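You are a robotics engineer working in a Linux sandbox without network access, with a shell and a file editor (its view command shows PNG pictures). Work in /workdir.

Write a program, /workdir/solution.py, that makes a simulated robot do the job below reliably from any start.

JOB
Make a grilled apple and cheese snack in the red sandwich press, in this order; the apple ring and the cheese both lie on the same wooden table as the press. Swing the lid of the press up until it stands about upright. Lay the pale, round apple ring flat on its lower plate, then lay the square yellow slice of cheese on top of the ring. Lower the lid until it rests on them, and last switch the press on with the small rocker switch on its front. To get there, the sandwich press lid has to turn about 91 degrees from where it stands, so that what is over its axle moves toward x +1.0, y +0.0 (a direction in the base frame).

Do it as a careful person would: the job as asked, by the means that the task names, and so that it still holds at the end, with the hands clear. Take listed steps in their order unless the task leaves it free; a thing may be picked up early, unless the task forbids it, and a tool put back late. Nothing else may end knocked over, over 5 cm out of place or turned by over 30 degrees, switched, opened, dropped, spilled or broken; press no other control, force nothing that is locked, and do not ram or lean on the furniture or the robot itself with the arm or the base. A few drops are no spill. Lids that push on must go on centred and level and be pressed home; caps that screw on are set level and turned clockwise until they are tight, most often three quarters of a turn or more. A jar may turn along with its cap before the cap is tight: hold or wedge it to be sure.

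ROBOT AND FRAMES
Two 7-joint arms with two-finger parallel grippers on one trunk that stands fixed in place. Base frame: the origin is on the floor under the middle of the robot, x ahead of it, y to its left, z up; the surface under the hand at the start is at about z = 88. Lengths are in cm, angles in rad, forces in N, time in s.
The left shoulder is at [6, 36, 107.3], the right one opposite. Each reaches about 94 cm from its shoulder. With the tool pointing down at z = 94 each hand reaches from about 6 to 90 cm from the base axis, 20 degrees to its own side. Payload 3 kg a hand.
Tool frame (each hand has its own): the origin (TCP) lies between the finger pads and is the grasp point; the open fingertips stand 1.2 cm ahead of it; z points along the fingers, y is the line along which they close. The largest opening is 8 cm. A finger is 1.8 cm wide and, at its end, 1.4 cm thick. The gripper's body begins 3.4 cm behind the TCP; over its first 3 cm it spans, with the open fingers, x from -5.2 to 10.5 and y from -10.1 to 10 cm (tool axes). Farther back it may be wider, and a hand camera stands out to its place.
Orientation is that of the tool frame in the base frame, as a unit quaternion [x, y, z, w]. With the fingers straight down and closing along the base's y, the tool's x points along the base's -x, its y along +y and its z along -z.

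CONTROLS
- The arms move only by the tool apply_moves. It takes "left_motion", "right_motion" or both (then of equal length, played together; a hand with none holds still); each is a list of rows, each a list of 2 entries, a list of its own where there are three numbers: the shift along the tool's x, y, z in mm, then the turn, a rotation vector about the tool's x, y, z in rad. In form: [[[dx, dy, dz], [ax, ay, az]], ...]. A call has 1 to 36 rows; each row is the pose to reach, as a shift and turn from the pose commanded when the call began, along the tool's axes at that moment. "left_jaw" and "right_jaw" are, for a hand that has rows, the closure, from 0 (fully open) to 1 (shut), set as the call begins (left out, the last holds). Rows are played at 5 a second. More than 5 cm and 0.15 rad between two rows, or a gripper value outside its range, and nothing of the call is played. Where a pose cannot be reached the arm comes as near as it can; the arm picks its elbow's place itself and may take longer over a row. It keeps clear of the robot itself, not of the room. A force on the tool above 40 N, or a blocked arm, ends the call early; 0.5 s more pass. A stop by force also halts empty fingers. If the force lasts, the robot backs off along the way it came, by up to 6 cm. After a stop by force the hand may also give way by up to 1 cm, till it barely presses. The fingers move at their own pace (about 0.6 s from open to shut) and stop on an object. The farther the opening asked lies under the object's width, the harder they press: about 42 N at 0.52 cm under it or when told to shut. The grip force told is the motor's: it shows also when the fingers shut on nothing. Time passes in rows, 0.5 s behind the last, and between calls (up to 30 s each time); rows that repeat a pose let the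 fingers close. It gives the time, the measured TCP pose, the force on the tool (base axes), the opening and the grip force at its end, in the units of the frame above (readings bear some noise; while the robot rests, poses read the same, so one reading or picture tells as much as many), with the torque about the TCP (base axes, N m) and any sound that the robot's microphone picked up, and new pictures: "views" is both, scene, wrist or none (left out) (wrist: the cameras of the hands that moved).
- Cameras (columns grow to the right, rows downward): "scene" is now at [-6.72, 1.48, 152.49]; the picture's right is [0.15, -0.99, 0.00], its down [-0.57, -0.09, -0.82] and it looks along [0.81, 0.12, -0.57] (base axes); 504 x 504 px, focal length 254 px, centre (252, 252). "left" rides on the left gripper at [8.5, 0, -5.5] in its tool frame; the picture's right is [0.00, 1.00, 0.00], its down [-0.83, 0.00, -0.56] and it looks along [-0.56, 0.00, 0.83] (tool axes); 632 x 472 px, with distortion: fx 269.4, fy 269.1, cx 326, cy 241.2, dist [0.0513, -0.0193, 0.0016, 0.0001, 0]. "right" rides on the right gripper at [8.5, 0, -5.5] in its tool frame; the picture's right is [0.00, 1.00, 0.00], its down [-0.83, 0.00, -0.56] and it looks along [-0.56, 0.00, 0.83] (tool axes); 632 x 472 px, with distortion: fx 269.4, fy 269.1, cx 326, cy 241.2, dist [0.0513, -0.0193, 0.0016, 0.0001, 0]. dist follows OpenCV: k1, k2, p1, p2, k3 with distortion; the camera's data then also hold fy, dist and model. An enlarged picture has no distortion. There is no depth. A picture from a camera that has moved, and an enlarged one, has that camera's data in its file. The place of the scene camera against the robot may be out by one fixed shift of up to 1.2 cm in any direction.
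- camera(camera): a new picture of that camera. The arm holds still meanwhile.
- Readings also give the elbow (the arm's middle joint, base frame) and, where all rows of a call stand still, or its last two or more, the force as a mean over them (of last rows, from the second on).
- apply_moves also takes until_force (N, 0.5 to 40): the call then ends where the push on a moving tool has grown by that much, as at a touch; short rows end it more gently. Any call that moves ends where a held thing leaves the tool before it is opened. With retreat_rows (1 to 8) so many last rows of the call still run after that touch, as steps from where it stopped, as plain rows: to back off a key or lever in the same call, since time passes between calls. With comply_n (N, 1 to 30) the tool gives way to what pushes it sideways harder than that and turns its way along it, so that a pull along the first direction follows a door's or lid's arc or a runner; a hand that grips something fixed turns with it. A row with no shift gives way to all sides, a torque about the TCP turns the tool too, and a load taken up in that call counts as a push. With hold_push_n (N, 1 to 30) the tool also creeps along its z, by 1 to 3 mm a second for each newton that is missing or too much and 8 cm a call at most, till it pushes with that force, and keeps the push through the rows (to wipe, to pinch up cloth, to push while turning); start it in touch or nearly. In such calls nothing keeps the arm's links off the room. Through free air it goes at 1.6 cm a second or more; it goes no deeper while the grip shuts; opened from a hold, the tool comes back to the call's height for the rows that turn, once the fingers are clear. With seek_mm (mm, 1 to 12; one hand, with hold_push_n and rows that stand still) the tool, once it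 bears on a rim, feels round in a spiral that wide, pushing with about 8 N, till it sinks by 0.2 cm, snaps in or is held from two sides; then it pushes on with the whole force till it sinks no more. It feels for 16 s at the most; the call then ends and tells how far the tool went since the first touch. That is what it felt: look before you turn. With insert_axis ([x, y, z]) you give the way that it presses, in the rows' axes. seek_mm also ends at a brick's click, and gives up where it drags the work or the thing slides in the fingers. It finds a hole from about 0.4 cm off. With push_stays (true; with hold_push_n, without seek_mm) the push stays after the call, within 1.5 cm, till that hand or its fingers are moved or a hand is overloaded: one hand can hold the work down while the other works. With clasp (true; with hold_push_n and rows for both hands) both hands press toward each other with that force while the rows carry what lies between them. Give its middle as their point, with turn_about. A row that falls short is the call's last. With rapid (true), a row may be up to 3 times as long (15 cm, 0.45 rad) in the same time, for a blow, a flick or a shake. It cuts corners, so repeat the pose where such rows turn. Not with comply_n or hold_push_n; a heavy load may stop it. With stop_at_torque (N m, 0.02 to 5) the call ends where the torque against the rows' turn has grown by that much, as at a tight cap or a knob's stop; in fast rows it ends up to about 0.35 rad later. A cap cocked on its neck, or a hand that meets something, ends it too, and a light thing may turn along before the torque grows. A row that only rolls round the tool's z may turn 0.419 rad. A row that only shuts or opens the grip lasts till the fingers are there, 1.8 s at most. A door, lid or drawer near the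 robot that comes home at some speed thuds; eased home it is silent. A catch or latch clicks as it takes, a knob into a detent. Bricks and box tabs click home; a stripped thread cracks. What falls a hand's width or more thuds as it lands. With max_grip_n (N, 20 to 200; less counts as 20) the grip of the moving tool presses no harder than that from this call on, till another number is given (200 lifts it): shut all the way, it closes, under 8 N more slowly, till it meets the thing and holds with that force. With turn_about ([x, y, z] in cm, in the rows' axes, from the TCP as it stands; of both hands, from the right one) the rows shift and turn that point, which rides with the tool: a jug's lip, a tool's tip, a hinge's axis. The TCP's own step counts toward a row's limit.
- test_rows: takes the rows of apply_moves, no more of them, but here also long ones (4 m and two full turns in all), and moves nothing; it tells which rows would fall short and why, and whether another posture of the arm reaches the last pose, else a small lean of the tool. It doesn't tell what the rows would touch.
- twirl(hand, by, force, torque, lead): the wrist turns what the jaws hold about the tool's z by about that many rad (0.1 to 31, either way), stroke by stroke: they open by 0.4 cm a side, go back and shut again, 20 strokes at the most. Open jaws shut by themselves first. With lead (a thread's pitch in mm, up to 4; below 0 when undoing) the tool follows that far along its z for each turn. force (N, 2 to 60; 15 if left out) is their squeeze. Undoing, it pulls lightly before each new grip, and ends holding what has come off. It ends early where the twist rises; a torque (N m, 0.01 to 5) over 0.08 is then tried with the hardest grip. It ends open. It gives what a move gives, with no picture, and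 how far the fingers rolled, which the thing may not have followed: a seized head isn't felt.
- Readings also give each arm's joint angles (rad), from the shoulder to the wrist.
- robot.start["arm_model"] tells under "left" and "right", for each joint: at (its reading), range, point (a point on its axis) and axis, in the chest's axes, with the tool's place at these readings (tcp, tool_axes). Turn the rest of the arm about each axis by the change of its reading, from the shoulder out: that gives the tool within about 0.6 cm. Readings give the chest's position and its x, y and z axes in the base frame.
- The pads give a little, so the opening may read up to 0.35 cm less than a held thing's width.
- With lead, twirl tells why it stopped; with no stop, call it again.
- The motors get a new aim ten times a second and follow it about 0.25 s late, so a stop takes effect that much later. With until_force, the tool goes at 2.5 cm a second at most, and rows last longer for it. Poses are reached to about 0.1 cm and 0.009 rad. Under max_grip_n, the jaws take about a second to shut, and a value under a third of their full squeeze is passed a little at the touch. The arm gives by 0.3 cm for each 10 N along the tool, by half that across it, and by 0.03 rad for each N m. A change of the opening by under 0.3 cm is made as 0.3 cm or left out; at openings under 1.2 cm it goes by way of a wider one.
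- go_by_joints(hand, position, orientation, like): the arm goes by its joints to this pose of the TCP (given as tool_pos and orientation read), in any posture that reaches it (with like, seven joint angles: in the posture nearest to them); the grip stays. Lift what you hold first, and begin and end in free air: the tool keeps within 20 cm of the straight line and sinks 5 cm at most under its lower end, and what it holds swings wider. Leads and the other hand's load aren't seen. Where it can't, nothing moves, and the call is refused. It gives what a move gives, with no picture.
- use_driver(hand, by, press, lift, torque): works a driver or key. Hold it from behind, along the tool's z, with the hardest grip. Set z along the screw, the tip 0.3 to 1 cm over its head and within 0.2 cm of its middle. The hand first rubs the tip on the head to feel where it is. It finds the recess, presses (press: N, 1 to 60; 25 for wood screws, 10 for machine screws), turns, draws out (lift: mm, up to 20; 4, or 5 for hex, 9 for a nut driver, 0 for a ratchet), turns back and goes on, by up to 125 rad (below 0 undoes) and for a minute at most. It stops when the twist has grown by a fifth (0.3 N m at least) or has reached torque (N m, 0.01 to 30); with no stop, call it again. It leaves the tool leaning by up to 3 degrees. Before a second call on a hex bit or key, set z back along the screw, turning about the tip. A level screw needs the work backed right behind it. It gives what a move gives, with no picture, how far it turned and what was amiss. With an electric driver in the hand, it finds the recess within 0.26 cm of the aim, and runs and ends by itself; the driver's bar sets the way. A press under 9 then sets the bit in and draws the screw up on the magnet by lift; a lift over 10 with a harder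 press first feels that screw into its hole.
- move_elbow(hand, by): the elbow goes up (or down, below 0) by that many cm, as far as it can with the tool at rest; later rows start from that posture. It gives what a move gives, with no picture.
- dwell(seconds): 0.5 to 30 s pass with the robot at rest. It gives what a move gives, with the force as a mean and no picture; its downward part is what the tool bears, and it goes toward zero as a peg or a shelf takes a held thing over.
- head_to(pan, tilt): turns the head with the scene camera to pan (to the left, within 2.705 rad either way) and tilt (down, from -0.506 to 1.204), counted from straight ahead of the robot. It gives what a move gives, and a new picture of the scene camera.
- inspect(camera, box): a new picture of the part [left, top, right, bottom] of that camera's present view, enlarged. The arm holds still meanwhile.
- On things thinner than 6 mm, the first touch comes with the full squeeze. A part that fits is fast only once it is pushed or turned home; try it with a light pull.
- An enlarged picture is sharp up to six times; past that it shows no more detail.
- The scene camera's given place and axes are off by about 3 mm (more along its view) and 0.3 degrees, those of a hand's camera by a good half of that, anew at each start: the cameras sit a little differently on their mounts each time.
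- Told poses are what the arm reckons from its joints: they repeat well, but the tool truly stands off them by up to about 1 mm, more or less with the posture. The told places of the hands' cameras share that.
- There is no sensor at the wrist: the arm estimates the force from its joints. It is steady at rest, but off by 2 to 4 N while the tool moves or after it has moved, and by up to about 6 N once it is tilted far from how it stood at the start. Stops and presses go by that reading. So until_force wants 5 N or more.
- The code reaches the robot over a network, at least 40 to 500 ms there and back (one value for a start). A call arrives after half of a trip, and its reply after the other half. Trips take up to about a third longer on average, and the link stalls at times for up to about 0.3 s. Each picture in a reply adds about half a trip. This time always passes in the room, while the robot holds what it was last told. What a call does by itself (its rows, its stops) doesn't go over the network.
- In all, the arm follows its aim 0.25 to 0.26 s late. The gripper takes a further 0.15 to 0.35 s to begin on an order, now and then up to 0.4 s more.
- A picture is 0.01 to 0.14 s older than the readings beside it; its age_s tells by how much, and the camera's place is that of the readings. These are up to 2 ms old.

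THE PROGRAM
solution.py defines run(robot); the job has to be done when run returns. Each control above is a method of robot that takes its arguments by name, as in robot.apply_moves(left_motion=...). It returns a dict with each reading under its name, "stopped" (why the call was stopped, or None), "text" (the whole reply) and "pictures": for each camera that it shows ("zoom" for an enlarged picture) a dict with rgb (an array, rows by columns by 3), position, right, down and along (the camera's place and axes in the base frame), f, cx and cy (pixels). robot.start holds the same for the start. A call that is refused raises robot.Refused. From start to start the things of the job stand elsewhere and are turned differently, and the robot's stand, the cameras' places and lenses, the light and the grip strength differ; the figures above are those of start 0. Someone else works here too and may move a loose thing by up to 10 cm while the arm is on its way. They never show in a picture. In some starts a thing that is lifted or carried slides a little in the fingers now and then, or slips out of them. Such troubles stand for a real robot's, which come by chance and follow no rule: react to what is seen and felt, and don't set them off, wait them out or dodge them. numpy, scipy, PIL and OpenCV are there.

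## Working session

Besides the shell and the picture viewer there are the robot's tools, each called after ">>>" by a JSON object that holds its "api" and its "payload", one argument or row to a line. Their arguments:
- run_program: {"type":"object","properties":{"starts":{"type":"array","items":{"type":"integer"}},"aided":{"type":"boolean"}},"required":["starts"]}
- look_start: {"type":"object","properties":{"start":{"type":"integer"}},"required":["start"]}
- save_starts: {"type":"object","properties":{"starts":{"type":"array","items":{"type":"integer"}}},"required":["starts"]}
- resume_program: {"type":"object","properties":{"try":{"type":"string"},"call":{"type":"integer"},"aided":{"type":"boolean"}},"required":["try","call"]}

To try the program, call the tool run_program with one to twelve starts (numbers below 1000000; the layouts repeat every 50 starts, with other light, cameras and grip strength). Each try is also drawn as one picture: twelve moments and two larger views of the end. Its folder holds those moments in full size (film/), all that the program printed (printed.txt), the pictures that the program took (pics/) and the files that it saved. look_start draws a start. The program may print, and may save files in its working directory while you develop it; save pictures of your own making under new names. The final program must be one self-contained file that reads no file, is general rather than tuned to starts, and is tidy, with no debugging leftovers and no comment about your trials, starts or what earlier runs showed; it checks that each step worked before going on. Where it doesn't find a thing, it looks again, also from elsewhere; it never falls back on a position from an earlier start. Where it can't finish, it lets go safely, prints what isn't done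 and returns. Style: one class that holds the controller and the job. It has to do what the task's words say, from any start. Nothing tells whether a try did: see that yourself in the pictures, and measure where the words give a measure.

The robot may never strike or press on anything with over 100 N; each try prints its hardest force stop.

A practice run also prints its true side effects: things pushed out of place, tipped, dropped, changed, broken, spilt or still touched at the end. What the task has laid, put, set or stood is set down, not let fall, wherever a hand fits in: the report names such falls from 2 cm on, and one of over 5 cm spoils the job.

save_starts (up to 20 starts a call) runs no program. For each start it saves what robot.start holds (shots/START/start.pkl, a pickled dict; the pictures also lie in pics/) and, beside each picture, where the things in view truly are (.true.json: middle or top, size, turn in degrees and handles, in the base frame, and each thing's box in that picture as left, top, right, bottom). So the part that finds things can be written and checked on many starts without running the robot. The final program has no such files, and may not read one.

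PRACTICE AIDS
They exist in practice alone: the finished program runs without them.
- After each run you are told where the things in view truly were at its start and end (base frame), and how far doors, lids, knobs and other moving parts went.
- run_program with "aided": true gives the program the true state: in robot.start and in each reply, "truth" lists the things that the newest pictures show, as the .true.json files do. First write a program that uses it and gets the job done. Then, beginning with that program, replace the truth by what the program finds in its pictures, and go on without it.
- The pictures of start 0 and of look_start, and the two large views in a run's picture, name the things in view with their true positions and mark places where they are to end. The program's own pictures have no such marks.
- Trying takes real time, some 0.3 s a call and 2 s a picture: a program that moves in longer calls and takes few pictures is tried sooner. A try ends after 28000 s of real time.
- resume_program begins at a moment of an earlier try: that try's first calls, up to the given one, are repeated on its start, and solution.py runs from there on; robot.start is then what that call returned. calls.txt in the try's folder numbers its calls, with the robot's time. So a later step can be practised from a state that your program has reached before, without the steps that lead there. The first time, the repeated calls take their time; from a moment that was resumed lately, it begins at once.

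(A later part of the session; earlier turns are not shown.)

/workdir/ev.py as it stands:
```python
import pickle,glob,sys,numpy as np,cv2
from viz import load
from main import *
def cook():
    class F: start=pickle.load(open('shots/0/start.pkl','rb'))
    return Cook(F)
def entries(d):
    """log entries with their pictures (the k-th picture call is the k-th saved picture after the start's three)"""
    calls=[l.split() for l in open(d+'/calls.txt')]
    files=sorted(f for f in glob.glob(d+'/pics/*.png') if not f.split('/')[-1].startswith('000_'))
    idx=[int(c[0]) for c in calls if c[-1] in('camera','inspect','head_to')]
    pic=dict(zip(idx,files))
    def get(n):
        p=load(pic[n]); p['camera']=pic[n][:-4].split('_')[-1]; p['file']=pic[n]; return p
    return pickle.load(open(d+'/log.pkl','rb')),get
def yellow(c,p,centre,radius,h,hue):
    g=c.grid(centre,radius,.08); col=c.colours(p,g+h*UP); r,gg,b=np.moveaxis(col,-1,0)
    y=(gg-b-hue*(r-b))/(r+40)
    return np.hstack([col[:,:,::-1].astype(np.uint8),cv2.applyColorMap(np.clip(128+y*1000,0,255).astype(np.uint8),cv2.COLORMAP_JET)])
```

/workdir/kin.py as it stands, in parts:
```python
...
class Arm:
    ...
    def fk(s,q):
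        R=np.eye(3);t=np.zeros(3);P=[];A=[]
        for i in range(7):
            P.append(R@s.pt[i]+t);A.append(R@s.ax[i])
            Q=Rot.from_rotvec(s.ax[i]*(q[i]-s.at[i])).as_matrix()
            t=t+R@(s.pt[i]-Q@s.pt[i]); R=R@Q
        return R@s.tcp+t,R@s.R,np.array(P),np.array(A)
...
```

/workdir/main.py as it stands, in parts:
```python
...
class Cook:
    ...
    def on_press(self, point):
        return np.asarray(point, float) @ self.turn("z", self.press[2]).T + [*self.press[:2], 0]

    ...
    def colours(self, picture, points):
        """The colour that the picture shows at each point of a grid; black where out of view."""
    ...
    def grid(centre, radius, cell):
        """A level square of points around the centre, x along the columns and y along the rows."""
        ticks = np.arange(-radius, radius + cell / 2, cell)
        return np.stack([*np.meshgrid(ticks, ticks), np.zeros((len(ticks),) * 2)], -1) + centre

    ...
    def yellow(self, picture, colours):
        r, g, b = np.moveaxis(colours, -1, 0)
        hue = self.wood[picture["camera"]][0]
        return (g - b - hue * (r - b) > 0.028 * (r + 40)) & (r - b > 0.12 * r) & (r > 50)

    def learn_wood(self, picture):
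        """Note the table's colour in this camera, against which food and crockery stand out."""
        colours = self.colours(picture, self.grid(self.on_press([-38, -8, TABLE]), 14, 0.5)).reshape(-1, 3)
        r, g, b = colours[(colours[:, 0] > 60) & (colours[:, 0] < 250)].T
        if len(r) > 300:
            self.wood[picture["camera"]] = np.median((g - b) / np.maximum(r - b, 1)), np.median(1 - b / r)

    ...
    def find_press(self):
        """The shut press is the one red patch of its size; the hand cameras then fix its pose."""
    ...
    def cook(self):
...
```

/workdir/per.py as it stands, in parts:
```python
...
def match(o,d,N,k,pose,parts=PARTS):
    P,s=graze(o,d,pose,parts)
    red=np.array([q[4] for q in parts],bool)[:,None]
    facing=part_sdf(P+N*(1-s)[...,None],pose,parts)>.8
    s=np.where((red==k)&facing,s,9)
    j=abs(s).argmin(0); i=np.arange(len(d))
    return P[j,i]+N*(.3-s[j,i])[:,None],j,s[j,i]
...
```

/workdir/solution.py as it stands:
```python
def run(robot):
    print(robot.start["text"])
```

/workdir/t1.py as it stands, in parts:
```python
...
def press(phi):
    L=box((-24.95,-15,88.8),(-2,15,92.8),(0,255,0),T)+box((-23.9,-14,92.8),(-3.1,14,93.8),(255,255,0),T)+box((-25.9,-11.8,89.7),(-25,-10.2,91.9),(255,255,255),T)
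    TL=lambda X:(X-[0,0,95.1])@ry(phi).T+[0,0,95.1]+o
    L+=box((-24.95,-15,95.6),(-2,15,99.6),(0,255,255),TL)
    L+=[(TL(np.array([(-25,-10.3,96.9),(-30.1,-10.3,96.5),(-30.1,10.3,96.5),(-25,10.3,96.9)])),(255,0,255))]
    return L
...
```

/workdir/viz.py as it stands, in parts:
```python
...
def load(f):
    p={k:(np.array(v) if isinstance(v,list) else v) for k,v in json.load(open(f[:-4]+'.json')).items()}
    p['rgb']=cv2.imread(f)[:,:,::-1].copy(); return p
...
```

>>> {"api": "resume_program", "payload": {
  "try": "027_start44",
  "call": 89
}}

```text
start 44: the program ran to its end; ended at 193 s after 0 calls; force stops 0; side effects: none; picture: runs/030_start44/film.png
truly, at the start (base frame, cm): sandwich press lid middle [60.3, 5.0, 97.3], turned to -0.0 degrees (shut 0.0, open 100.0); apple ring middle [39.2, -6.5, 88.3], turned -117.0 degrees; raclette cheese middle [25.7, 5.4, 88.4], turned -138.0 degrees; sandwich press switch middle [48.9, -6.0, 90.8], turned to -7.0 degrees (shut -7.0, open 7.0)
truly, at the end (base frame, cm): sandwich press lid middle [60.4, 5.0, 98.1], turned to 3.1 degrees (shut 0.0, open 100.0); apple ring middle [60.9, 5.3, 94.1], turned -113.0 degrees; raclette cheese middle [60.8, 5.2, 95.0], turned 135.0 degrees; sandwich press switch middle [48.9, -6.0, 90.7], turned to 7.0 degrees (shut -7.0, open 7.0); egg cup middle [34.0, -18.0, 90.2], turned -90.0 degrees; white egg middle [34.0, -18.0, 94.2], turned -91.0 degrees; top tin drawer middle [43.7, -20.0, 73.1], slid to 0.0 (shut 0.0, open 41.0); egg cup middle [27.0, -18.0, 90.2], turned -90.0 degrees; white egg middle [27.0, -18.0, 94.2], turned -91.0 degrees; sandwich press middle [62.6, 5.0, 91.4], turned -90.0 degrees; baking bowl middle [35.0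, -37.0, 91.0], turned 144.0 degrees; nut mill crank middle [56.6, -37.0, 102.5], turned to 0.0 degrees (shut 0.0, open 360.0); sandwich press cord middle [82.3, -10.9, 89.4]; wafer plate middle [32.0, 23.0, 89.2], turned -90.0 degrees; middle tin drawer middle [42.4, -20.0, 51.5], slid to 0.0 (shut 0.0, open 41.0); sandwich press plug middle [88.8, -15.0, 97.5], turned -90.0 degrees
truly, parts that move: sandwich press lid turns from 0 (shut) to 100 (open) degrees: -0 at the start, -0 to 100 on the way, 3.1 at the end; sandwich press switch turns from -7 (shut) to 7 (open) degrees: -7 at the start, -7 to 7 on the way, 7 at the end; wafer iron dial turns from 0 (shut) to 60 (open) degrees: 0 at the start, 0 to 0 on the way, 0 at the end; wafer iron lid turns from 0 (shut) to 100 (open) degrees: -0 at the start, -0 to -0 on the way, -0 at the end; nut mill crank turns from 0 (shut) to 360 (open) degrees: 0 at the start, 0 to 0 on the way, 0 at the end; top tin drawer slides from 0 (shut) to 410 (open) mm: 0 at the start, 0 to 0 on the way, 0 at the end; middle tin drawer slides from 0 (shut) to 410 (open) mm: 0 at the start, 0 to 0 on the way, 0 at the end
time: 192.5
left_tool_pos: [46.89, -10.36, 91.61]
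left_orientation: [0.868, 0.092, 0.473, 0.124]
left_contact_force: [0.7, -0.2, -1.0]
left_torque: [0.25, -0.2, -0.08]
left_grip_width: 7.94
left_grip_force: 0.1
left_joint angles: [-0.981, -1.058, 1.93, 2.344, 0.08, -0.164, -1.559]
left_elbow: [-3.7, 7.6, 120.3]
right_tool_pos: [34.0, -45.06, 129.99]
right_orientation: [-0.619, 0.747, 0.156, 0.185]
right_contact_force: [-0.7, -1.1, -0.4]
right_torque: [0.12, 0.16, -0.12]
right_grip_width: 8.01
right_grip_force: 0.1
right_joint angles: [0.63, -1.07, -0.639, 2.171, -0.105, 1.728, -1.185]
right_elbow: [-10.89, -54.37, 128.3]
left joints allow a turn about the tool's z of: [3.316, -4.712]
the left forearm leant on something, up to 25 N
chest position: [-0.01, 0.0, 107.31]
chest axes: [[1.0, 0.0, 0.0], [0.0, 1.0, 0.0], [0.0, 0.0, 1.0]]
head pan, tilt: [-0.126, 0.745]
stops so far: 1
stopped in row 3 (left hand): the arm was blocked; the commanded pose is now the measured one
```

```bash
cd /workdir; cp main.py solution_keep.py; cat > t30.py <<'E'
from ev import *
import re
c=cook(); seen=set(); out=[]
for d in sorted(glob.glob('runs/0*'),reverse=True):
    s=int(d.split('start')[1])
    if s in seen: continue
    fs=[glob.glob(d+'/pics/%03d_%s.png'%(n,k)) for n,k in ((7,'left'),(8,'right'),(9,'scene'))]
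    if not all(fs): continue
    seen.add(s)
    pics=[]
    for f in fs:
        p=load(f[0]); p['camera']=f[0][:-4].split('_')[-1]; pics.append(p)
    st=[load(glob.glob(d+'/pics/%03d_%s.png'%(n,k))[0]) for n,k in ((1,'left'),(2,'right'),(3,'scene'))]
    class R:
        pass
    it=iter(st); c.look=lambda cam: dict({'left':st[0],'right':st[1],'scene':st[2]}[cam],camera=cam)
    try: c.find_press()
    except Exception as e: print(d,'x',e); continue
    row=[]
    for p in pics:
        c.learn_wood(p)
        col=c.colours(p,c.grid(c.on_press([-38,-8,88]),14,.5)).reshape(-1,3); r,g,b=col.T
        woodish=(r-b>0.25*r)&(r>100)
        row+=[(r[woodish]>250).mean(),c.yellow(p,col)[woodish].mean()]
    out.append((d,row,c.press.copy(),dict(c.wood)))
pickle.dump(out,open('v/clip.pkl','wb'))
print(len(out))
for d,row,_,_ in sorted(out,key=lambda o:-sum(o[1][1::2]))[:25]: print(d,np.round(row,2))
print(np.round(np.median([o[1] for o in out],0),2))
E
time python3 t30.py
```

```text
82
runs/026_start266 [0.   0.12 0.12 0.11 0.84 0.81]
runs/028_start37 [0.69 0.62 0.25 0.11 0.04 0.11]
runs/027_start36 [0.68 0.6  0.02 0.11 0.   0.11]
runs/027_start42 [0.56 0.33 0.49 0.35 0.   0.11]
runs/027_start41 [0.1  0.12 0.52 0.4  0.   0.1 ]
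runs/013_start75 [0.61 0.41 0.   0.1  0.   0.11]
runs/025_start209 [0.6  0.32 0.39 0.14 0.   0.1 ]
runs/026_start267 [0.1  0.13 0.33 0.18 0.   0.12]
runs/010_start1 [0.   0.2  0.02 0.09 0.01 0.11]
runs/026_start268 [0.   0.09 0.44 0.23 0.   0.09]
runs/011_start52 [0.06 0.11 0.45 0.18 0.   0.11]
runs/018_start106 [0.41 0.18 0.06 0.09 0.   0.11]
runs/027_start39 [0.   0.12 0.   0.11 0.23 0.15]
runs/013_start76 [0.37 0.17 0.   0.09 0.15 0.11]
runs/028_start44 [0.31 0.14 0.   0.12 0.   0.11]
runs/025_start56 [0.   0.08 0.27 0.16 0.   0.11]
runs/019_start105 [0.03 0.13 0.19 0.12 0.   0.12]
runs/027_start46 [0.13 0.13 0.   0.11 0.   0.12]
runs/011_start55 [0.02 0.13 0.03 0.11 0.   0.11]
runs/025_start21 [0.05 0.12 0.04 0.11 0.   0.12]
runs/025_start201 [0.   0.12 0.01 0.11 0.03 0.12]
runs/019_start151 [0.02 0.12 0.03 0.11 0.   0.11]
runs/016_start133 [0.   0.12 0.05 0.11 0.   0.12]
runs/016_start101 [0.02 0.12 0.   0.11 0.   0.12]
runs/012_start64 [0.   0.12 0.   0.11 0.   0.12]
[0.02 0.12 0.   0.11 0.   0.11]
real	1m0.778s
user	0m57.507s
sys	0m1.807s
```

```bash
cd /workdir; cp main.py solution.py; cat > t31.py <<'E'
import glob,re,numpy as np,sys
from kin import Arm
A={'l':Arm('left'),'r':Arm('right')}
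for d in sorted(sum((glob.glob(a) for a in sys.argv[1:]),[])):
    try: L=open(d+'/log.txt').read().split('\n')
    except: continue
    rows=[]
    for l in L:
        m=re.match(r'#(\d+) t=\S+ (\w) n=\d+ \[(.*?)\].*q=\[(.*?)\]',l)
        if m:
            q=np.array(eval(m[4])); P=A[m[2]].fk(q)[2]
            rows.append((int(m[1]),m[2],np.array(eval(m[3])),q,P[3]))
    out=d[5:]
    for h in 'lr':
        R=[r for r in rows if r[1]==h]; s=1 if h=='l' else -1
        parks=[r for r in R if abs(r[2][0]-34)<1 and abs(r[2][2]-130)<1 and abs(abs(r[2][1])-36)<1]
        near=min(R,key=lambda r:np.hypot(r[4][0]+7,r[4][1]))
        out+=f" | {h} q1@park {[float(r[3][0]) for r in parks]} minz {min(r[4][2] for r in R):.0f} nearest #{near[0]} {near[4].round(0).astype(int).tolist()}"
    print(out)
E
python3 t31.py 'runs/020_*' 'runs/026_*' 'runs/028_*'; python3 - <<'E'
import pickle
s=pickle.load(open('/workdir/shots/0/start.pkl','rb'))
print(s['arm_model'])
import glob,numpy as np
for f in sorted(glob.glob('/workdir/shots/*/start.pkl'))[:14]:
    s=pickle.load(open(f,'rb')); print(f.split('/')[-2],s['left_joint angles'],s['left_elbow'],s['right_joint angles'],s['right_elbow'])
E
```

```text
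020_start152 | l q1@park [0.7, 0.8] minz 125 nearest #79 [18, 20, 133] | r q1@park [0.4, 0.5, 0.5, 0.6, 0.5, 0.5] minz 123 nearest #50 [12, -30, 139]
020_start153 | l q1@park [0.9, 1.0] minz 122 nearest #79 [15, 18, 133] | r q1@park [0.4, 0.3, 0.3, -0.3, -1.8, -2.1] minz 119 nearest #50 [-5, -26, 136]
020_start157 | l q1@park [0.8, 0.9] minz 125 nearest #79 [16, 19, 133] | r q1@park [0.5, 0.5, -0.0, 0.0, -0.0, -0.0] minz 127 nearest #70 [4, -22, 137]
020_start165 | l q1@park [0.7, 0.8] minz 128 nearest #87 [14, 22, 135] | r q1@park [0.4, 0.3, -0.3, -0.5, -0.3, -0.3] minz 125 nearest #50 [-1, -10, 126]
020_start169 | l q1@park [0.9, 1.0] minz 125 nearest #79 [14, 21, 135] | r q1@park [0.4, 0.3, 0.4, 0.1, 0.2, 0.2] minz 133 nearest #70 [1, -26, 138]
020_start173 | l q1@park [0.7, 0.7] minz 128 nearest #80 [17, 20, 133] | r q1@park [0.8, 0.9, 0.6, 0.6, 0.5, 0.5] minz 128 nearest #32 [9, -32, 140]
020_start174 | l q1@park [0.6, 0.6] minz 128 nearest #89 [18, 21, 134] | r q1@park [0.4, 0.3, 0.4, -0.2, -0.4, -0.2, -0.2] minz 127 nearest #60 [0, -23, 137]
020_start178 | l q1@park [0.6, 0.7] minz 127 nearest #79 [18, 21, 134] | r q1@park [0.3, 0.3, 0.2, -0.2, -1.8, -2.1] minz 119 nearest #45 [-4, -29, 137]
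020_start200 | l q1@park [0.8, 1.0, 1.0, 0.7, 0.6, 0.7] minz 123 nearest #79 [15, 25, 137] | r q1@park [0.9, 0.9] minz 122 nearest #5 [-8, -59, 125]
020_start201 | l q1@park [0.7, 0.6, 0.2, -0.0, -1.7, -1.7] minz 117 nearest #85 [10, 13, 130] | r q1@park [0.4, 0.4, 0.4, 0.5] minz 130 nearest #5 [-11, -46, 133]
020_start204 | l q1@park [0.9, 0.8, 0.4, 0.4, 0.4, 0.5, 0.5] minz 125 nearest #78 [3, 30, 139] | r q1@park [0.8, 0.8, 0.8] minz 125 nearest #5 [-9, -57, 128]
020_start206 | l q1@park [0.4, 0.4, 0.3, 0.2, 0.1, 0.2, 0.2, 0.1, 0.1, 0.1, 0.0] minz 124 nearest #141 [0, 30, 139] | r q1@park [0.5, 0.5, 0.5] minz 128 nearest #5 [-14, -51, 128]
026_start260 | l q1@park [0.6, 0.6, 0.6, 0.6] minz 128 nearest #78 [10, 29, 139] | r q1@park [0.3, -0.0, -0.1, -0.1] minz 127 nearest #27 [-5, -31, 138]
026_start262 | l q1@park [0.8, 0.9, 0.6, 0.4, 0.3, 0.3] minz 124 nearest #31 [14, 24, 137] | r q1@park [0.6, 0.6, 0.6] minz 128 nearest #5 [-13, -53, 128]
026_start263 | l q1@park [0.9, 0.8, 0.8, 0.9] minz 125 nearest #79 [13, 24, 137] | r q1@park [0.4, 0.1, -0.3, -0.3] minz 126 nearest #44 [4, -27, 139]
026_start264 | l q1@park [0.6, 0.6, 0.2, -0.2, -1.7, -1.7] minz 117 nearest #82 [12, 11, 128] | r q1@park [0.5, 0.5] minz 130 nearest #5 [-12, -50, 131]
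026_start266 | l q1@park [0.8, 0.8, 0.4, 0.4, 0.4, 0.4, -0.1, -1.7, -1.7] minz 117 nearest #76 [-1, 13, 130] | r q1@park [0.4, 0.4, 0.4, 0.4] minz 130 nearest #5 [-14, -47, 131]
026_start267 | l q1@park [0.8, 0.8, 0.7, 0.8] minz 125 nearest #79 [16, 22, 135] | r q1@park [0.8, 0.5, -1.8, -2.1] minz 116 nearest #50 [-11, -17, 128]
026_start268 | l q1@park [0.6, 0.6, 0.5, 0.5, 0.5] minz 128 nearest #78 [10, 29, 139] | r q1@park [0.8, 0.7, 0.7] minz 125 nearest #34 [24, -22, 131]
026_start270 | l q1@park [0.5, 0.6, 0.5, 0.1, 0.1, -0.0, -0.1, -0.1] minz 120 nearest #101 [0, 6, 120] | r q1@park [0.6, 0.6, 0.6] minz 127 nearest #5 [-12, -53, 128]
028_start37 | l q1@park [0.4, 0.4, 0.4, 0.4, 0.3, 0.2, 0.2, 0.1, -0.2, -1.8, -1.8] minz 117 nearest #135 [15, 12, 128] | r q1@park [0.4, 0.4] minz 130 nearest #5 [-13, -48, 131]
028_start44 | l q1@park [0.5, 0.4, 0.1, -0.0, -0.5, -0.3, -0.2] minz 119 nearest #96 [-3, 7, 119] | r q1@park [0.6, 0.6, 0.6, 0.6] minz 128 nearest #34 [-11, -51, 131]
{'left': {'at': [0.24941, -0.22235, 0.15656, 1.46485, 0.03752, 1.89717, 0.41521], 'range': [[-2.86234, 2.86234], [-1.72788, 1.72788], [-2.86234, 2.86234], [0.10472, 3.03687], [-2.86234, 2.86234], [-0.57596, 3.12414], [-3.64774, 2.07694]], 'point': [[6.0, 36.0, 0.0], [6.0, 36.0, 0.0], [-0.75, 37.72, 30.82], [6.63, 34.51, 32.62], [37.41, 20.67, 52.71], [37.41, 20.67, 52.71], [45.45, 17.12, 42.0]], 'axis': [[0.0, 0.0, -1.0], [0.2468, 0.9691, 0.0], [0.2137, -0.0544, -0.9754], [0.3912, 0.9197, 0.0344], [-0.8675, 0.381, -0.3197], [0.4024, 0.9154, -0.0012], [0.0013, 0.0007, 1.0]], 'slides': [False, False, False, False, False, False, False], 'tcp': [45.44, 17.11, 32.0], 'tool_axes': [[-1.0, -0.0011, 0.0013], [-0.0011, 1.0, -0.0007], [-0.0013, -0.0007, -1.0]]}, 'right': {'at': [0.392, -0.28815, 0.18413, 1.52716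, 0.05515, 1.89839, 0.58556], 'range': [[-2.86234, 2.86234], [-1.72788, 1.72788], [-2.86234, 2.86234], [0.10472, 3.03687], [-2.86234, 2.86234], [-0.57596, 3.12414], [-3.64774, 2.07694]], 'point': [[6.0, -36.0, 0.0], [6.0, -36.0, 0.0], [-2.3, -39.43, 30.3], [4.31, -35.06, 32.6], [32.15, -16.03, 52.73], [32.15, -16.03, 52.73], [39.47, -11.16, 42.02]], 'axis': [[0.0, 0.0, 1.0], [-0.382, 0.9242, 0.0], [-0.2626, -0.1086, 0.9588], [-0.5378, 0.8415, -0.052], [0.7889, 0.524, 0.321], [-0.5534, 0.8329, 0.0002], [-0.0007, -0.0003, -1.0]], 'slides': [False, False, False, False, False, False, False], 'tcp': [39.46, -11.16, 32.02], 'tool_axes': [[-1.0, -0.0009, 0.0007], [-0.0009, 1.0, -0.0003], [-0.0007, -0.0003, -1.0]]}}
0 [0.25, -0.222, 0.157, 1.464, 0.038, 1.897, 0.415] [6.59, 34.49, 139.9] [0.393, -0.288, 0.185, 1.527, 0.056, 1.899, 0.585] [4.27, -35.09, 139.9]
1 [0.253, -0.276, 0.115, 1.51, 0.033, 1.904, 0.375] [5.1, 35.31, 139.9] [0.326, -0.433, 0.209, 1.4, 0.105, 2.164, 0.576] [-0.2, -36.3, 139.39]
10 [0.4, -0.22, 0.194, 1.382, 0.045, 1.974, 0.607] [6.31, 34.09, 139.89] [0.51, -0.374, 0.14, 1.386, 0.059, 2.126, 0.672] [2.01, -36.9, 139.71]
11 [0.569, -0.325, 0.14, 1.395, 0.052, 2.07, 0.726] [3.4, 36.3, 139.91] [0.131, -0.279, 0.079, 1.426, 0.023, 1.993, 0.216] [5.1, -35.52, 139.88]
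12 [0.571, -0.403, 0.084, 1.398, 0.038, 2.145, 0.668] [1.6, 38.0, 139.6] [0.335, -0.332, 0.157, 1.454, 0.056, 2.014, 0.508] [3.12, -35.6, 139.79]
13 [0.539, -0.347, 0.14, 1.384, 0.054, 2.103, 0.698] [2.79, 36.62, 139.81] [0.649, -0.33, 0.047, 1.272, 0.019, 2.197, 0.705] [3.79, -37.19, 139.9]
14 [0.319, -0.328, 0.161, 1.424, 0.056, 2.039, 0.496] [3.29, 35.5, 139.8] [0.113, -0.386, 0.134, 1.597, 0.054, 1.927, 0.258] [1.61, -35.39, 139.7]
15 [0.569, -0.321, 0.166, 1.464, 0.058, 1.993, 0.749] [3.4, 36.12, 139.9] [0.033, -0.229, 0.059, 1.41, 0.014, 1.958, 0.094] [6.9, -35.5, 139.91]
16 [0.538, -0.38, 0.133, 1.436, 0.058, 2.082, 0.686] [1.92, 37.21, 139.72] [0.246, -0.283, 0.244, 1.377, 0.075, 2.037, 0.515] [4.39, -34.31, 139.89]
17 [0.737, -0.253, 0.058, 1.339, 0.017, 2.056, 0.803] [5.7, 35.61, 140.01] [0.52, -0.414, 0.103, 1.382, 0.051, 2.169, 0.644] [1.1, -37.78, 139.48]
18 [0.405, -0.122, 0.129, 1.449, 0.016, 1.812, 0.536] [9.5, 33.3, 139.7] [0.278, -0.38, 0.14, 1.435, 0.058, 2.08, 0.436] [1.69, -36.01, 139.72]
19 [0.733, -0.223, 0.096, 1.375, 0.023, 1.99, 0.834] [6.2, 34.81, 139.91] [0.124, -0.342, 0.077, 1.382, 0.03, 2.1, 0.211] [3.09, -35.69, 139.81]
2 [0.611, -0.314, 0.147, 1.482, 0.049, 1.97, 0.771] [3.71, 36.2, 139.9] [0.284, -0.396, 0.141, 1.489, 0.059, 2.047, 0.442] [1.21, -36.19, 139.6]
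20 [0.131, -0.288, 0.206, 1.527, 0.061, 1.894, 0.349] [4.61, 34.5, 139.9] [0.342, -0.162, 0.133, 1.428, 0.023, 1.874, 0.482] [8.41, -34.01, 139.81]
```

```bash
cd /workdir; cat > solution.py <<'E'
def run(robot):
    s = robot.start
    for hand in ("left", "right"):
        print(hand, s[hand + "_joint angles"], s[hand + "_elbow"])
        for like in ([0.8, -1.1, -0.65, 2.3, -0.1, 1.55, -0.9], [0.8, -1.1, -0.65, 2.3, -0.1, 1.55, -0.9], [1.1, -1.25, -0.75, 2.3, -0.2, 1.7, -0.7]):
            try:
                o = robot.go_by_joints(hand=hand, position=s[hand + "_tool_pos"], orientation=s[hand + "_orientation"], like=like)
                print(o["time"], o[hand + "_joint angles"], o[hand + "_elbow"], o[hand + "_tool_pos"], o["stopped"])
            except robot.Refused as e:
                print("refused", e)
    print(o["text"])
E
```

```text
(no output)
```

>>> {"api": "resume_program", "payload": {
  "try": "027_start44",
  "call": 90
}}

```text
start 44: the program ran to its end; ended at 207 s after 6 calls; force stops 0; side effects: none; picture: runs/031_start44/film.png
truly, at the start (base frame, cm): sandwich press lid middle [60.3, 5.0, 97.3], turned to -0.0 degrees (shut 0.0, open 100.0); apple ring middle [39.2, -6.5, 88.3], turned -117.0 degrees; raclette cheese middle [25.7, 5.4, 88.4], turned -138.0 degrees; sandwich press switch middle [48.9, -6.0, 90.8], turned to -7.0 degrees (shut -7.0, open 7.0)
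truly, at the end (base frame, cm): sandwich press lid middle [60.4, 5.0, 98.1], turned to 3.1 degrees (shut 0.0, open 100.0); sandwich press switch middle [48.9, -6.0, 90.7], turned to 7.0 degrees (shut -7.0, open 7.0); nut mill crank middle [56.6, -37.0, 102.5], turned to 0.0 degrees (shut 0.0, open 360.0); baking bowl middle [35.0, -37.0, 91.0], turned 144.0 degrees; wafer iron dial middle [49.8, 44.5, 92.2], turned to 0.0 degrees (shut 0.0, open 60.0); chilled dough ball middle [35.6, 46.9, 89.6], turned -91.0 degrees; chilled dough ball middle [30.1, 46.9, 89.6], turned -91.0 degrees; wafer plate middle [32.0, 23.0, 89.2], turned -90.0 degrees; chilled dough ball middle [35.6, 52.7, 89.6], turned -91.0 degrees; chilled dough ball middle [30.1, 52.7, 89.6], turned -91.0 degrees; wafer iron lid middle [62.1, 49.0, 98.5], turned to -0.0 degrees (shut 0.0, open 100.0); dough tray middle [33.0, 53.0, 89.0], turned -90.0 degrees
truly, parts that move: sandwich press lid turns from 0 (shut) to 100 (open) degrees: -0 at the start, -0 to 3.1 on the way, 3.1 at the end; sandwich press switch turns from -7 (shut) to 7 (open) degrees: -7 at the start, -7 to 7 on the way, 7 at the end; nut mill crank turns from 0 (shut) to 360 (open) degrees: 0 at the start, 0 to 0 on the way, 0 at the end; wafer iron dial turns from 0 (shut) to 60 (open) degrees: 0 at the start, 0 to 0 on the way, 0 at the end; wafer iron lid turns from 0 (shut) to 100 (open) degrees: -0 at the start, -0 to -0 on the way, -0 at the end
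left [-0.377, -0.838, 0.049, 2.231, 0.407, 1.775, -1.6] [-10.6, 29.0, 134.6]
201.5 [0.557, -0.99, -0.414, 2.257, -0.028, 1.646, -1.047] [-11.12, 50.59, 131.01] [33.97, 35.91, 130.1] None
202.3 [0.557, -0.99, -0.414, 2.257, -0.026, 1.646, -1.049] [-11.19, 50.61, 130.99] [33.96, 35.9, 130.1] None
203.6 [0.829, -1.107, -0.508, 2.253, -0.187, 1.669, -0.848] [-7.89, 57.19, 127.89] [34.04, 35.87, 130.01] None
right [0.63, -1.07, -0.639, 2.171, -0.105, 1.728, -1.185] [-10.89, -54.37, 128.3]
205.0 [0.246, -0.864, -0.504, 2.171, 0.112, 1.73, -1.473] [-11.81, -44.6, 133.3] [33.98, -45.12, 129.99] None
205.8 [0.248, -0.866, -0.504, 2.171, 0.112, 1.73, -1.471] [-11.81, -44.6, 133.3] [33.99, -45.09, 129.99] None
206.8 [0.398, -0.935, -0.567, 2.173, 0.031, 1.719, -1.367] [-11.91, -48.4, 131.71] [34.0, -45.1, 129.99] None
time: 206.8
left_tool_pos: [33.99, 35.88, 130.06]
left_orientation: [0.607, 0.774, -0.114, 0.142]
left_contact_force: [-0.9, -0.8, 1.0]
left_torque: [0.03, -0.12, 0.23]
left_grip_width: 7.94
left_grip_force: 0.1
left_joint angles: [0.829, -1.107, -0.506, 2.251, -0.185, 1.669, -0.85]
left_elbow: [-8.01, 57.08, 127.9]
right_tool_pos: [34.0, -45.1, 129.99]
right_orientation: [-0.621, 0.746, 0.155, 0.185]
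right_contact_force: [0.0, -1.5, 0.2]
right_torque: [-0.09, 0.21, -0.11]
right_grip_width: 8.01
right_grip_force: 0.1
right_joint angles: [0.398, -0.935, -0.567, 2.173, 0.031, 1.719, -1.367]
right_elbow: [-11.91, -48.4, 131.71]
chest position: [-0.01, 0.0, 107.31]
chest axes: [[1.0, 0.0, 0.0], [0.0, 1.0, 0.0], [0.0, 0.0, 1.0]]
head pan, tilt: [-0.126, 0.745]
stops so far: 1
```

>>> {"api": "resume_program", "payload": {
  "try": "028_start37",
  "call": 122
}}

```text
start 37: the program ran to its end; ended at 293 s after 6 calls; force stops 0; side effects: none; picture: runs/032_start37/film.png
truly, at the start (base frame, cm): sandwich press lid middle [70.3, 5.0, 97.3], turned to -0.0 degrees (shut 0.0, open 100.0); apple ring middle [49.1, 7.7, 88.3], turned -24.0 degrees; raclette cheese middle [34.4, 5.2, 88.4], turned 162.0 degrees; sandwich press switch middle [58.9, -6.0, 90.8], turned to -7.0 degrees (shut -7.0, open 7.0)
truly, at the end (base frame, cm): sandwich press lid middle [70.4, 5.0, 98.1], turned to 3.1 degrees (shut 0.0, open 100.0); apple ring middle [70.9, 5.1, 94.1], turned -68.0 degrees; raclette cheese middle [71.0, 5.1, 95.0], turned 132.0 degrees; sandwich press switch middle [58.9, -6.0, 90.8], turned to -7.0 degrees (shut -7.0, open 7.0); white egg middle [37.0, -18.0, 94.2], turned -91.0 degrees; baking bowl middle [45.0, -37.0, 91.0], turned 144.0 degrees; white egg middle [44.0, -18.0, 94.2], turned -91.0 degrees; chilled dough ball middle [40.1, 46.9, 89.6], turned -91.0 degrees; nut mill crank middle [66.6, -37.0, 102.5], turned to 0.0 degrees (shut 0.0, open 360.0); chilled dough ball middle [45.6, 46.9, 89.6], turned -91.0 degrees; wafer plate middle [42.0, 23.0, 89.2], turned -90.0 degrees; chilled dough ball middle [40.1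, 52.7, 89.6], turned -91.0 degrees; egg cup middle [37.0, -18.0, 90.2], turned -90.0 degrees
truly, parts that move: sandwich press lid turns from 0 (shut) to 100 (open) degrees: -0 at the start, -0 to 100 on the way, 3.1 at the end; sandwich press switch turns from -7 (shut) to 7 (open) degrees: -7 at the start, -7 to -7 on the way, -7 at the end; nut mill crank turns from 0 (shut) to 360 (open) degrees: 0 at the start, 0 to 0 on the way, 0 at the end; wafer iron dial turns from 0 (shut) to 60 (open) degrees: 0 at the start, 0 to 0 on the way, 0 at the end; top tin drawer slides from 0 (shut) to 410 (open) mm: 0 at the start, 0 to 0 on the way, 0 at the end; wafer iron lid turns from 0 (shut) to 100 (open) degrees: -0 at the start, -0 to -0 on the way, -0 at the end
left [-1.845, 1.436, 2.609, 2.279, -0.536, 1.77, -0.23] [1.81, 66.4, 118.59]
287.4 [0.538, -1.061, -0.396, 2.323, -0.047, 1.555, -0.813] [-12.91, 50.99, 129.4] [33.89, 35.94, 129.98] None
288.3 [0.538, -1.061, -0.396, 2.323, -0.047, 1.555, -0.813] [-12.89, 50.88, 129.38] [33.89, 35.96, 129.98] None
289.5 [0.656, -1.108, -0.438, 2.321, -0.124, 1.564, -0.726] [-11.61, 53.99, 128.1] [33.88, 35.95, 130.0] None
right [0.433, -1.031, -0.363, 2.332, 0.028, 1.539, -0.911] [-13.81, -48.41, 130.11]
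290.6 [0.543, -1.072, -0.407, 2.332, -0.042, 1.539, -0.831] [-13.01, -51.31, 129.12] [33.97, -35.98, 129.98] None
291.5 [0.543, -1.072, -0.407, 2.332, -0.042, 1.539, -0.831] [-13.0, -51.21, 129.11] [33.98, -36.0, 129.98] None
292.9 [0.675, -1.124, -0.454, 2.328, -0.129, 1.552, -0.733] [-11.49, -54.61, 127.61] [33.97, -36.02, 129.97] None
time: 292.9
left_tool_pos: [33.88, 35.97, 129.98]
left_orientation: [0.509, 0.837, -0.109, 0.172]
left_contact_force: [1.4, -0.2, 0.2]
left_torque: [0.03, 0.05, -0.07]
left_grip_width: 7.99
left_grip_force: 0.1
left_joint angles: [0.656, -1.107, -0.44, 2.321, -0.122, 1.564, -0.726]
left_elbow: [-11.61, 53.99, 128.1]
right_tool_pos: [33.97, -36.02, 129.97]
right_orientation: [-0.515, 0.83, 0.113, 0.182]
right_contact_force: [2.3, -0.6, 0.8]
right_torque: [0.47, 0.25, 0.02]
right_grip_width: 7.99
right_grip_force: 0.0
right_joint angles: [0.675, -1.124, -0.454, 2.328, -0.129, 1.552, -0.733]
right_elbow: [-11.49, -54.61, 127.61]
chest position: [0.01, 0.02, 107.31]
chest axes: [[1.0, 0.0001, 0.0], [-0.0001, 1.0, -0.0001], [0.0, 0.0001, 1.0]]
head pan, tilt: [-0.141, 0.752]
```

```bash
cd /workdir; cp main.py solution.py; cat > t32.py <<'E'
from ev import *
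c=cook()
R=sorted(pickle.load(open('v/clip.pkl','rb')),key=lambda o:-sum(o[1][1::2]))[:12]
tiles=[]
def Y(col,hue):
    r,g,b=np.moveaxis(col,-1,0); return (g-b-hue*(r-b))/(r+40)
for d,row,press,wood in R:
    c.press=press; c.wood=wood
    k=int(np.argmax(row[1::2])); n,cam=((7,'left'),(8,'right'),(9,'scene'))[k]
    p=load(d+'/pics/%03d_%s.png'%(n,cam)); p['camera']=cam
    col=c.colours(p,c.grid(c.on_press([-38,-4,88.7]),22,.17)); y=Y(col,wood[cam][0]); r,g,b=np.moveaxis(col,-1,0)
    pc=c.colours(p,c.grid(c.on_press([-38,-8,88]),20,.5)).reshape(-1,3); py=Y(pc,wood[cam][0]); ok=(pc[:,0]>100)&(pc[:,0]-pc[:,2]>.25*pc[:,0])
    print(d,cam,np.round(wood[cam],2),np.round(np.percentile(py[ok],[30,50,70,80,90,95,99]),3))
    gl=max(0,np.percentile(py[ok],80))
    m=np.zeros(col.shape,np.uint8); base=c.yellow(p,col); m[base]=(0,0,160); m[base&(y>0.028+gl*(r>245))]=(0,255,255)
    tiles.append(np.hstack([col[:,:,::-1].astype(np.uint8),cv2.applyColorMap(np.clip(y*1300,0,255).astype(np.uint8),cv2.COLORMAP_JET),m]))
cv2.imwrite('v/a.png',np.vstack([np.hstack(tiles[i:i+2]) for i in range(0,12,2)]))
E
python3 t32.py
```

```text
runs/026_start266 scene [0.48 0.54] [0.007 0.069 0.113 0.127 0.137 0.142 0.152]
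runs/028_start37 left [0.48 0.57] [0.    0.022 0.051 0.067 0.086 0.116 0.143]
runs/027_start36 left [0.5  0.51] [-0.005  0.013  0.042  0.056  0.076  0.093  0.162]
runs/027_start42 right [0.52 0.52] [-0.004  0.004  0.02   0.033  0.05   0.073  0.129]
runs/027_start41 right [0.52 0.5 ] [-0.005  0.006  0.027  0.043  0.062  0.081  0.16 ]
runs/013_start75 left [0.5 0.5] [-0.002  0.009  0.027  0.045  0.066  0.09   0.173]
runs/025_start209 left [0.5  0.51] [-0.008  0.003  0.016  0.03   0.046  0.069  0.108]
runs/026_start267 right [0.53 0.53] [-0.005  0.001  0.009  0.015  0.032  0.066  0.144]
runs/010_start1 left [0.54 0.53] [-0.001  0.003  0.006  0.01   0.076  0.092  0.098]
runs/026_start268 right [0.49 0.54] [-0.005  0.001  0.009  0.022  0.039  0.059  0.126]
runs/011_start52 right [0.46 0.55] [-0.003  0.002  0.009  0.017  0.035  0.061  0.173]
runs/018_start106 left [0.48 0.55] [-0.002  0.002  0.008  0.018  0.033  0.053  0.098]
```

View /workdir/v/a.png

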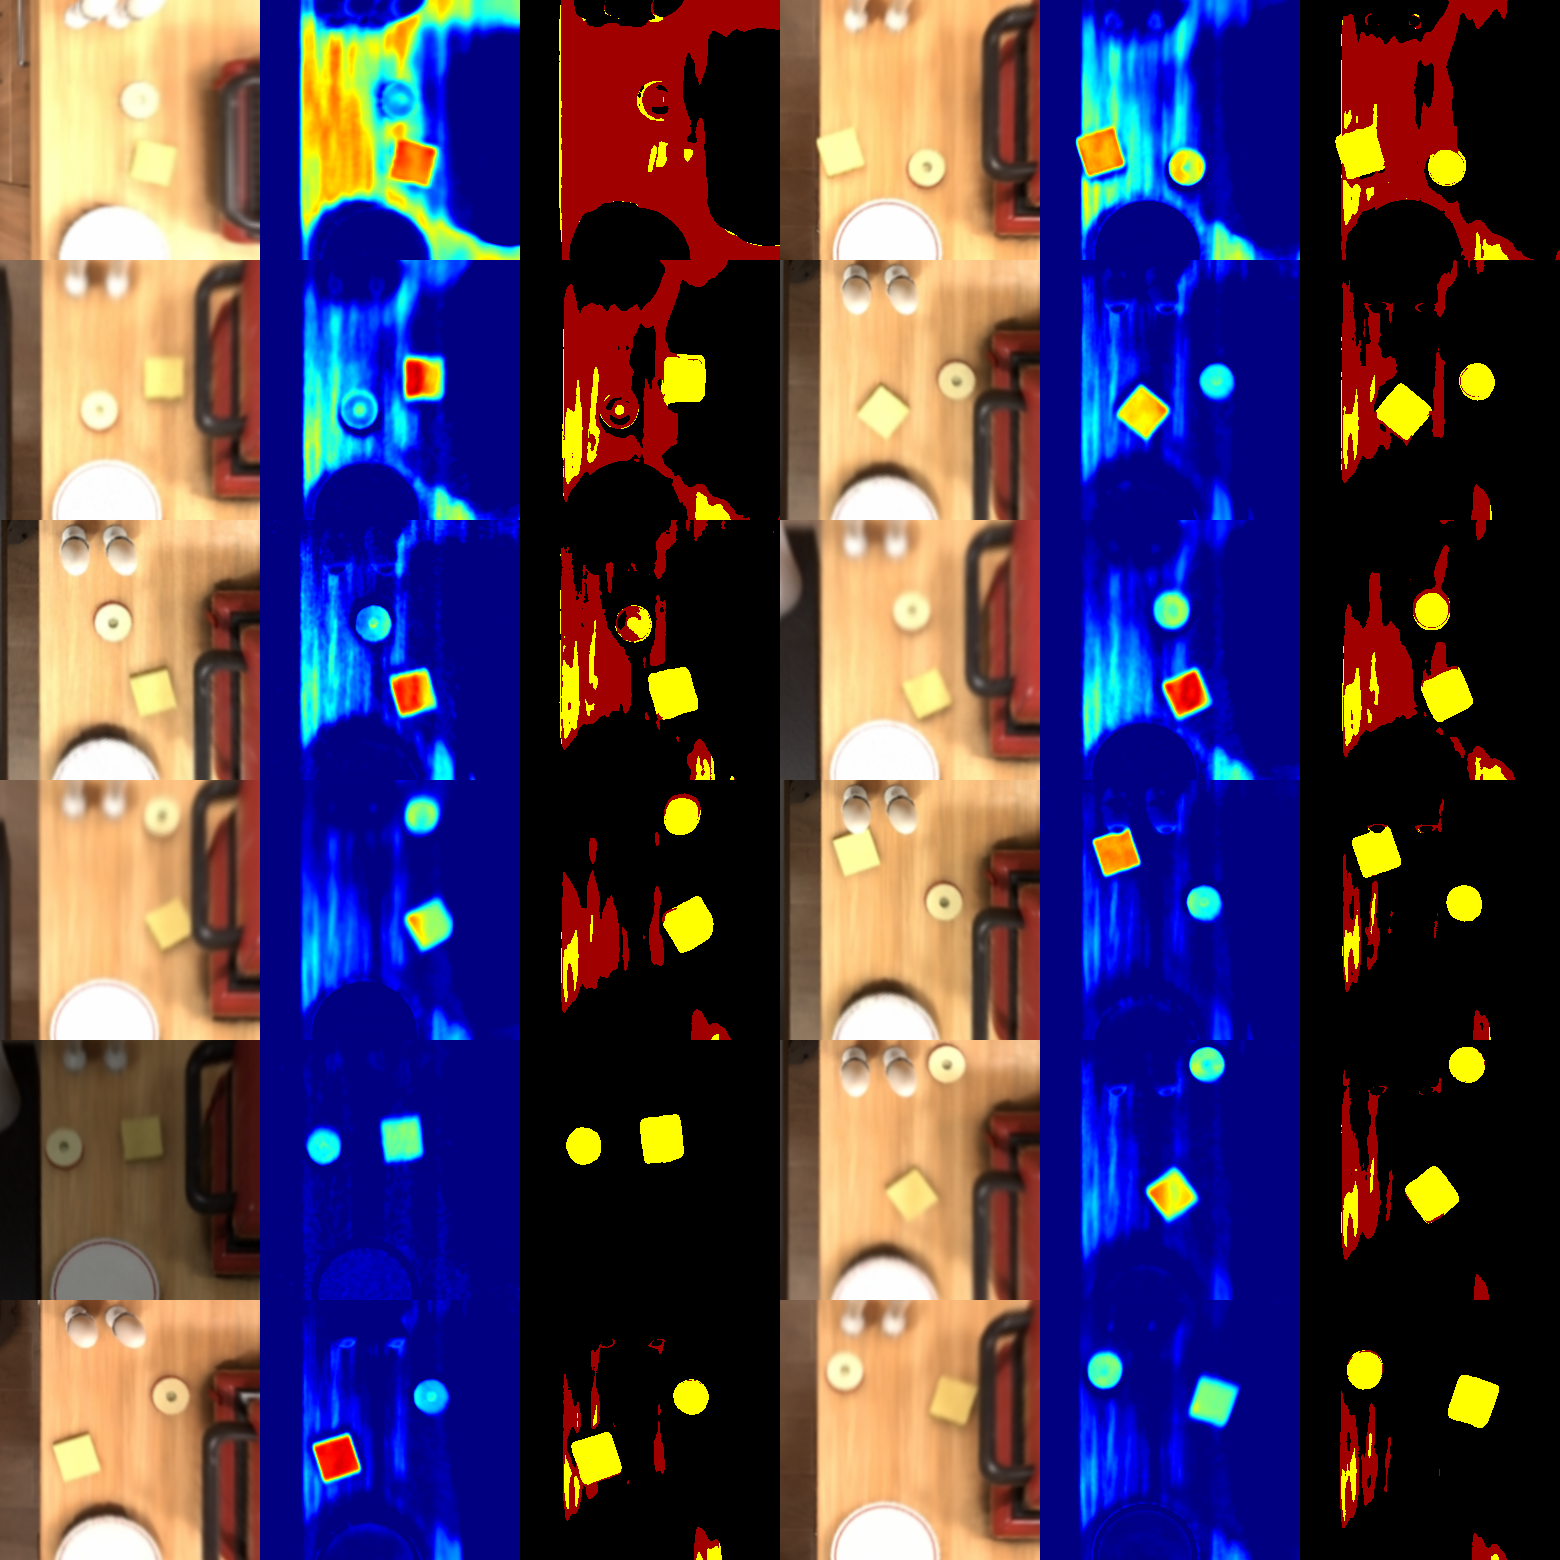

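```bash
cd /workdir; cat > t32.py <<'E'
from ev import *
c=cook()
R=sorted(pickle.load(open('v/clip.pkl','rb')),key=lambda o:-sum(o[1][1::2]))[:12]
tiles=[]
for d,row,press,wood in R:
    c.press=press; c.wood=wood
    k=int(np.argmax(row[1::2])); n,cam=((7,'left'),(8,'right'),(9,'scene'))[k]
    p=load(d+'/pics/%03d_%s.png'%(n,cam)); p['camera']=cam
    col=c.colours(p,c.grid(c.on_press([-38,-4,88.7]),22,.17)); r,g,b=np.moveaxis(col,-1,0)
    base=c.yellow(p,col)
    m=np.zeros(col.shape,np.uint8); m[base]=(0,0,120)
    m[base&((r<250)|(g>226))]=(255,100,0); m[base&((r<250)|(g>236))]=(0,200,0); m[base&((r<250)|(g>246))]=(0,255,255)
    tiles.append(np.hstack([col[:,:,::-1].astype(np.uint8),cv2.applyColorMap(np.clip((g-170)*3,0,255).astype(np.uint8),cv2.COLORMAP_JET),m]))
cv2.imwrite('v/a.png',np.vstack([np.hstack(tiles[i:i+2]) for i in range(0,12,2)]))
E
python3 t32.py
```

```text
(no output)
```

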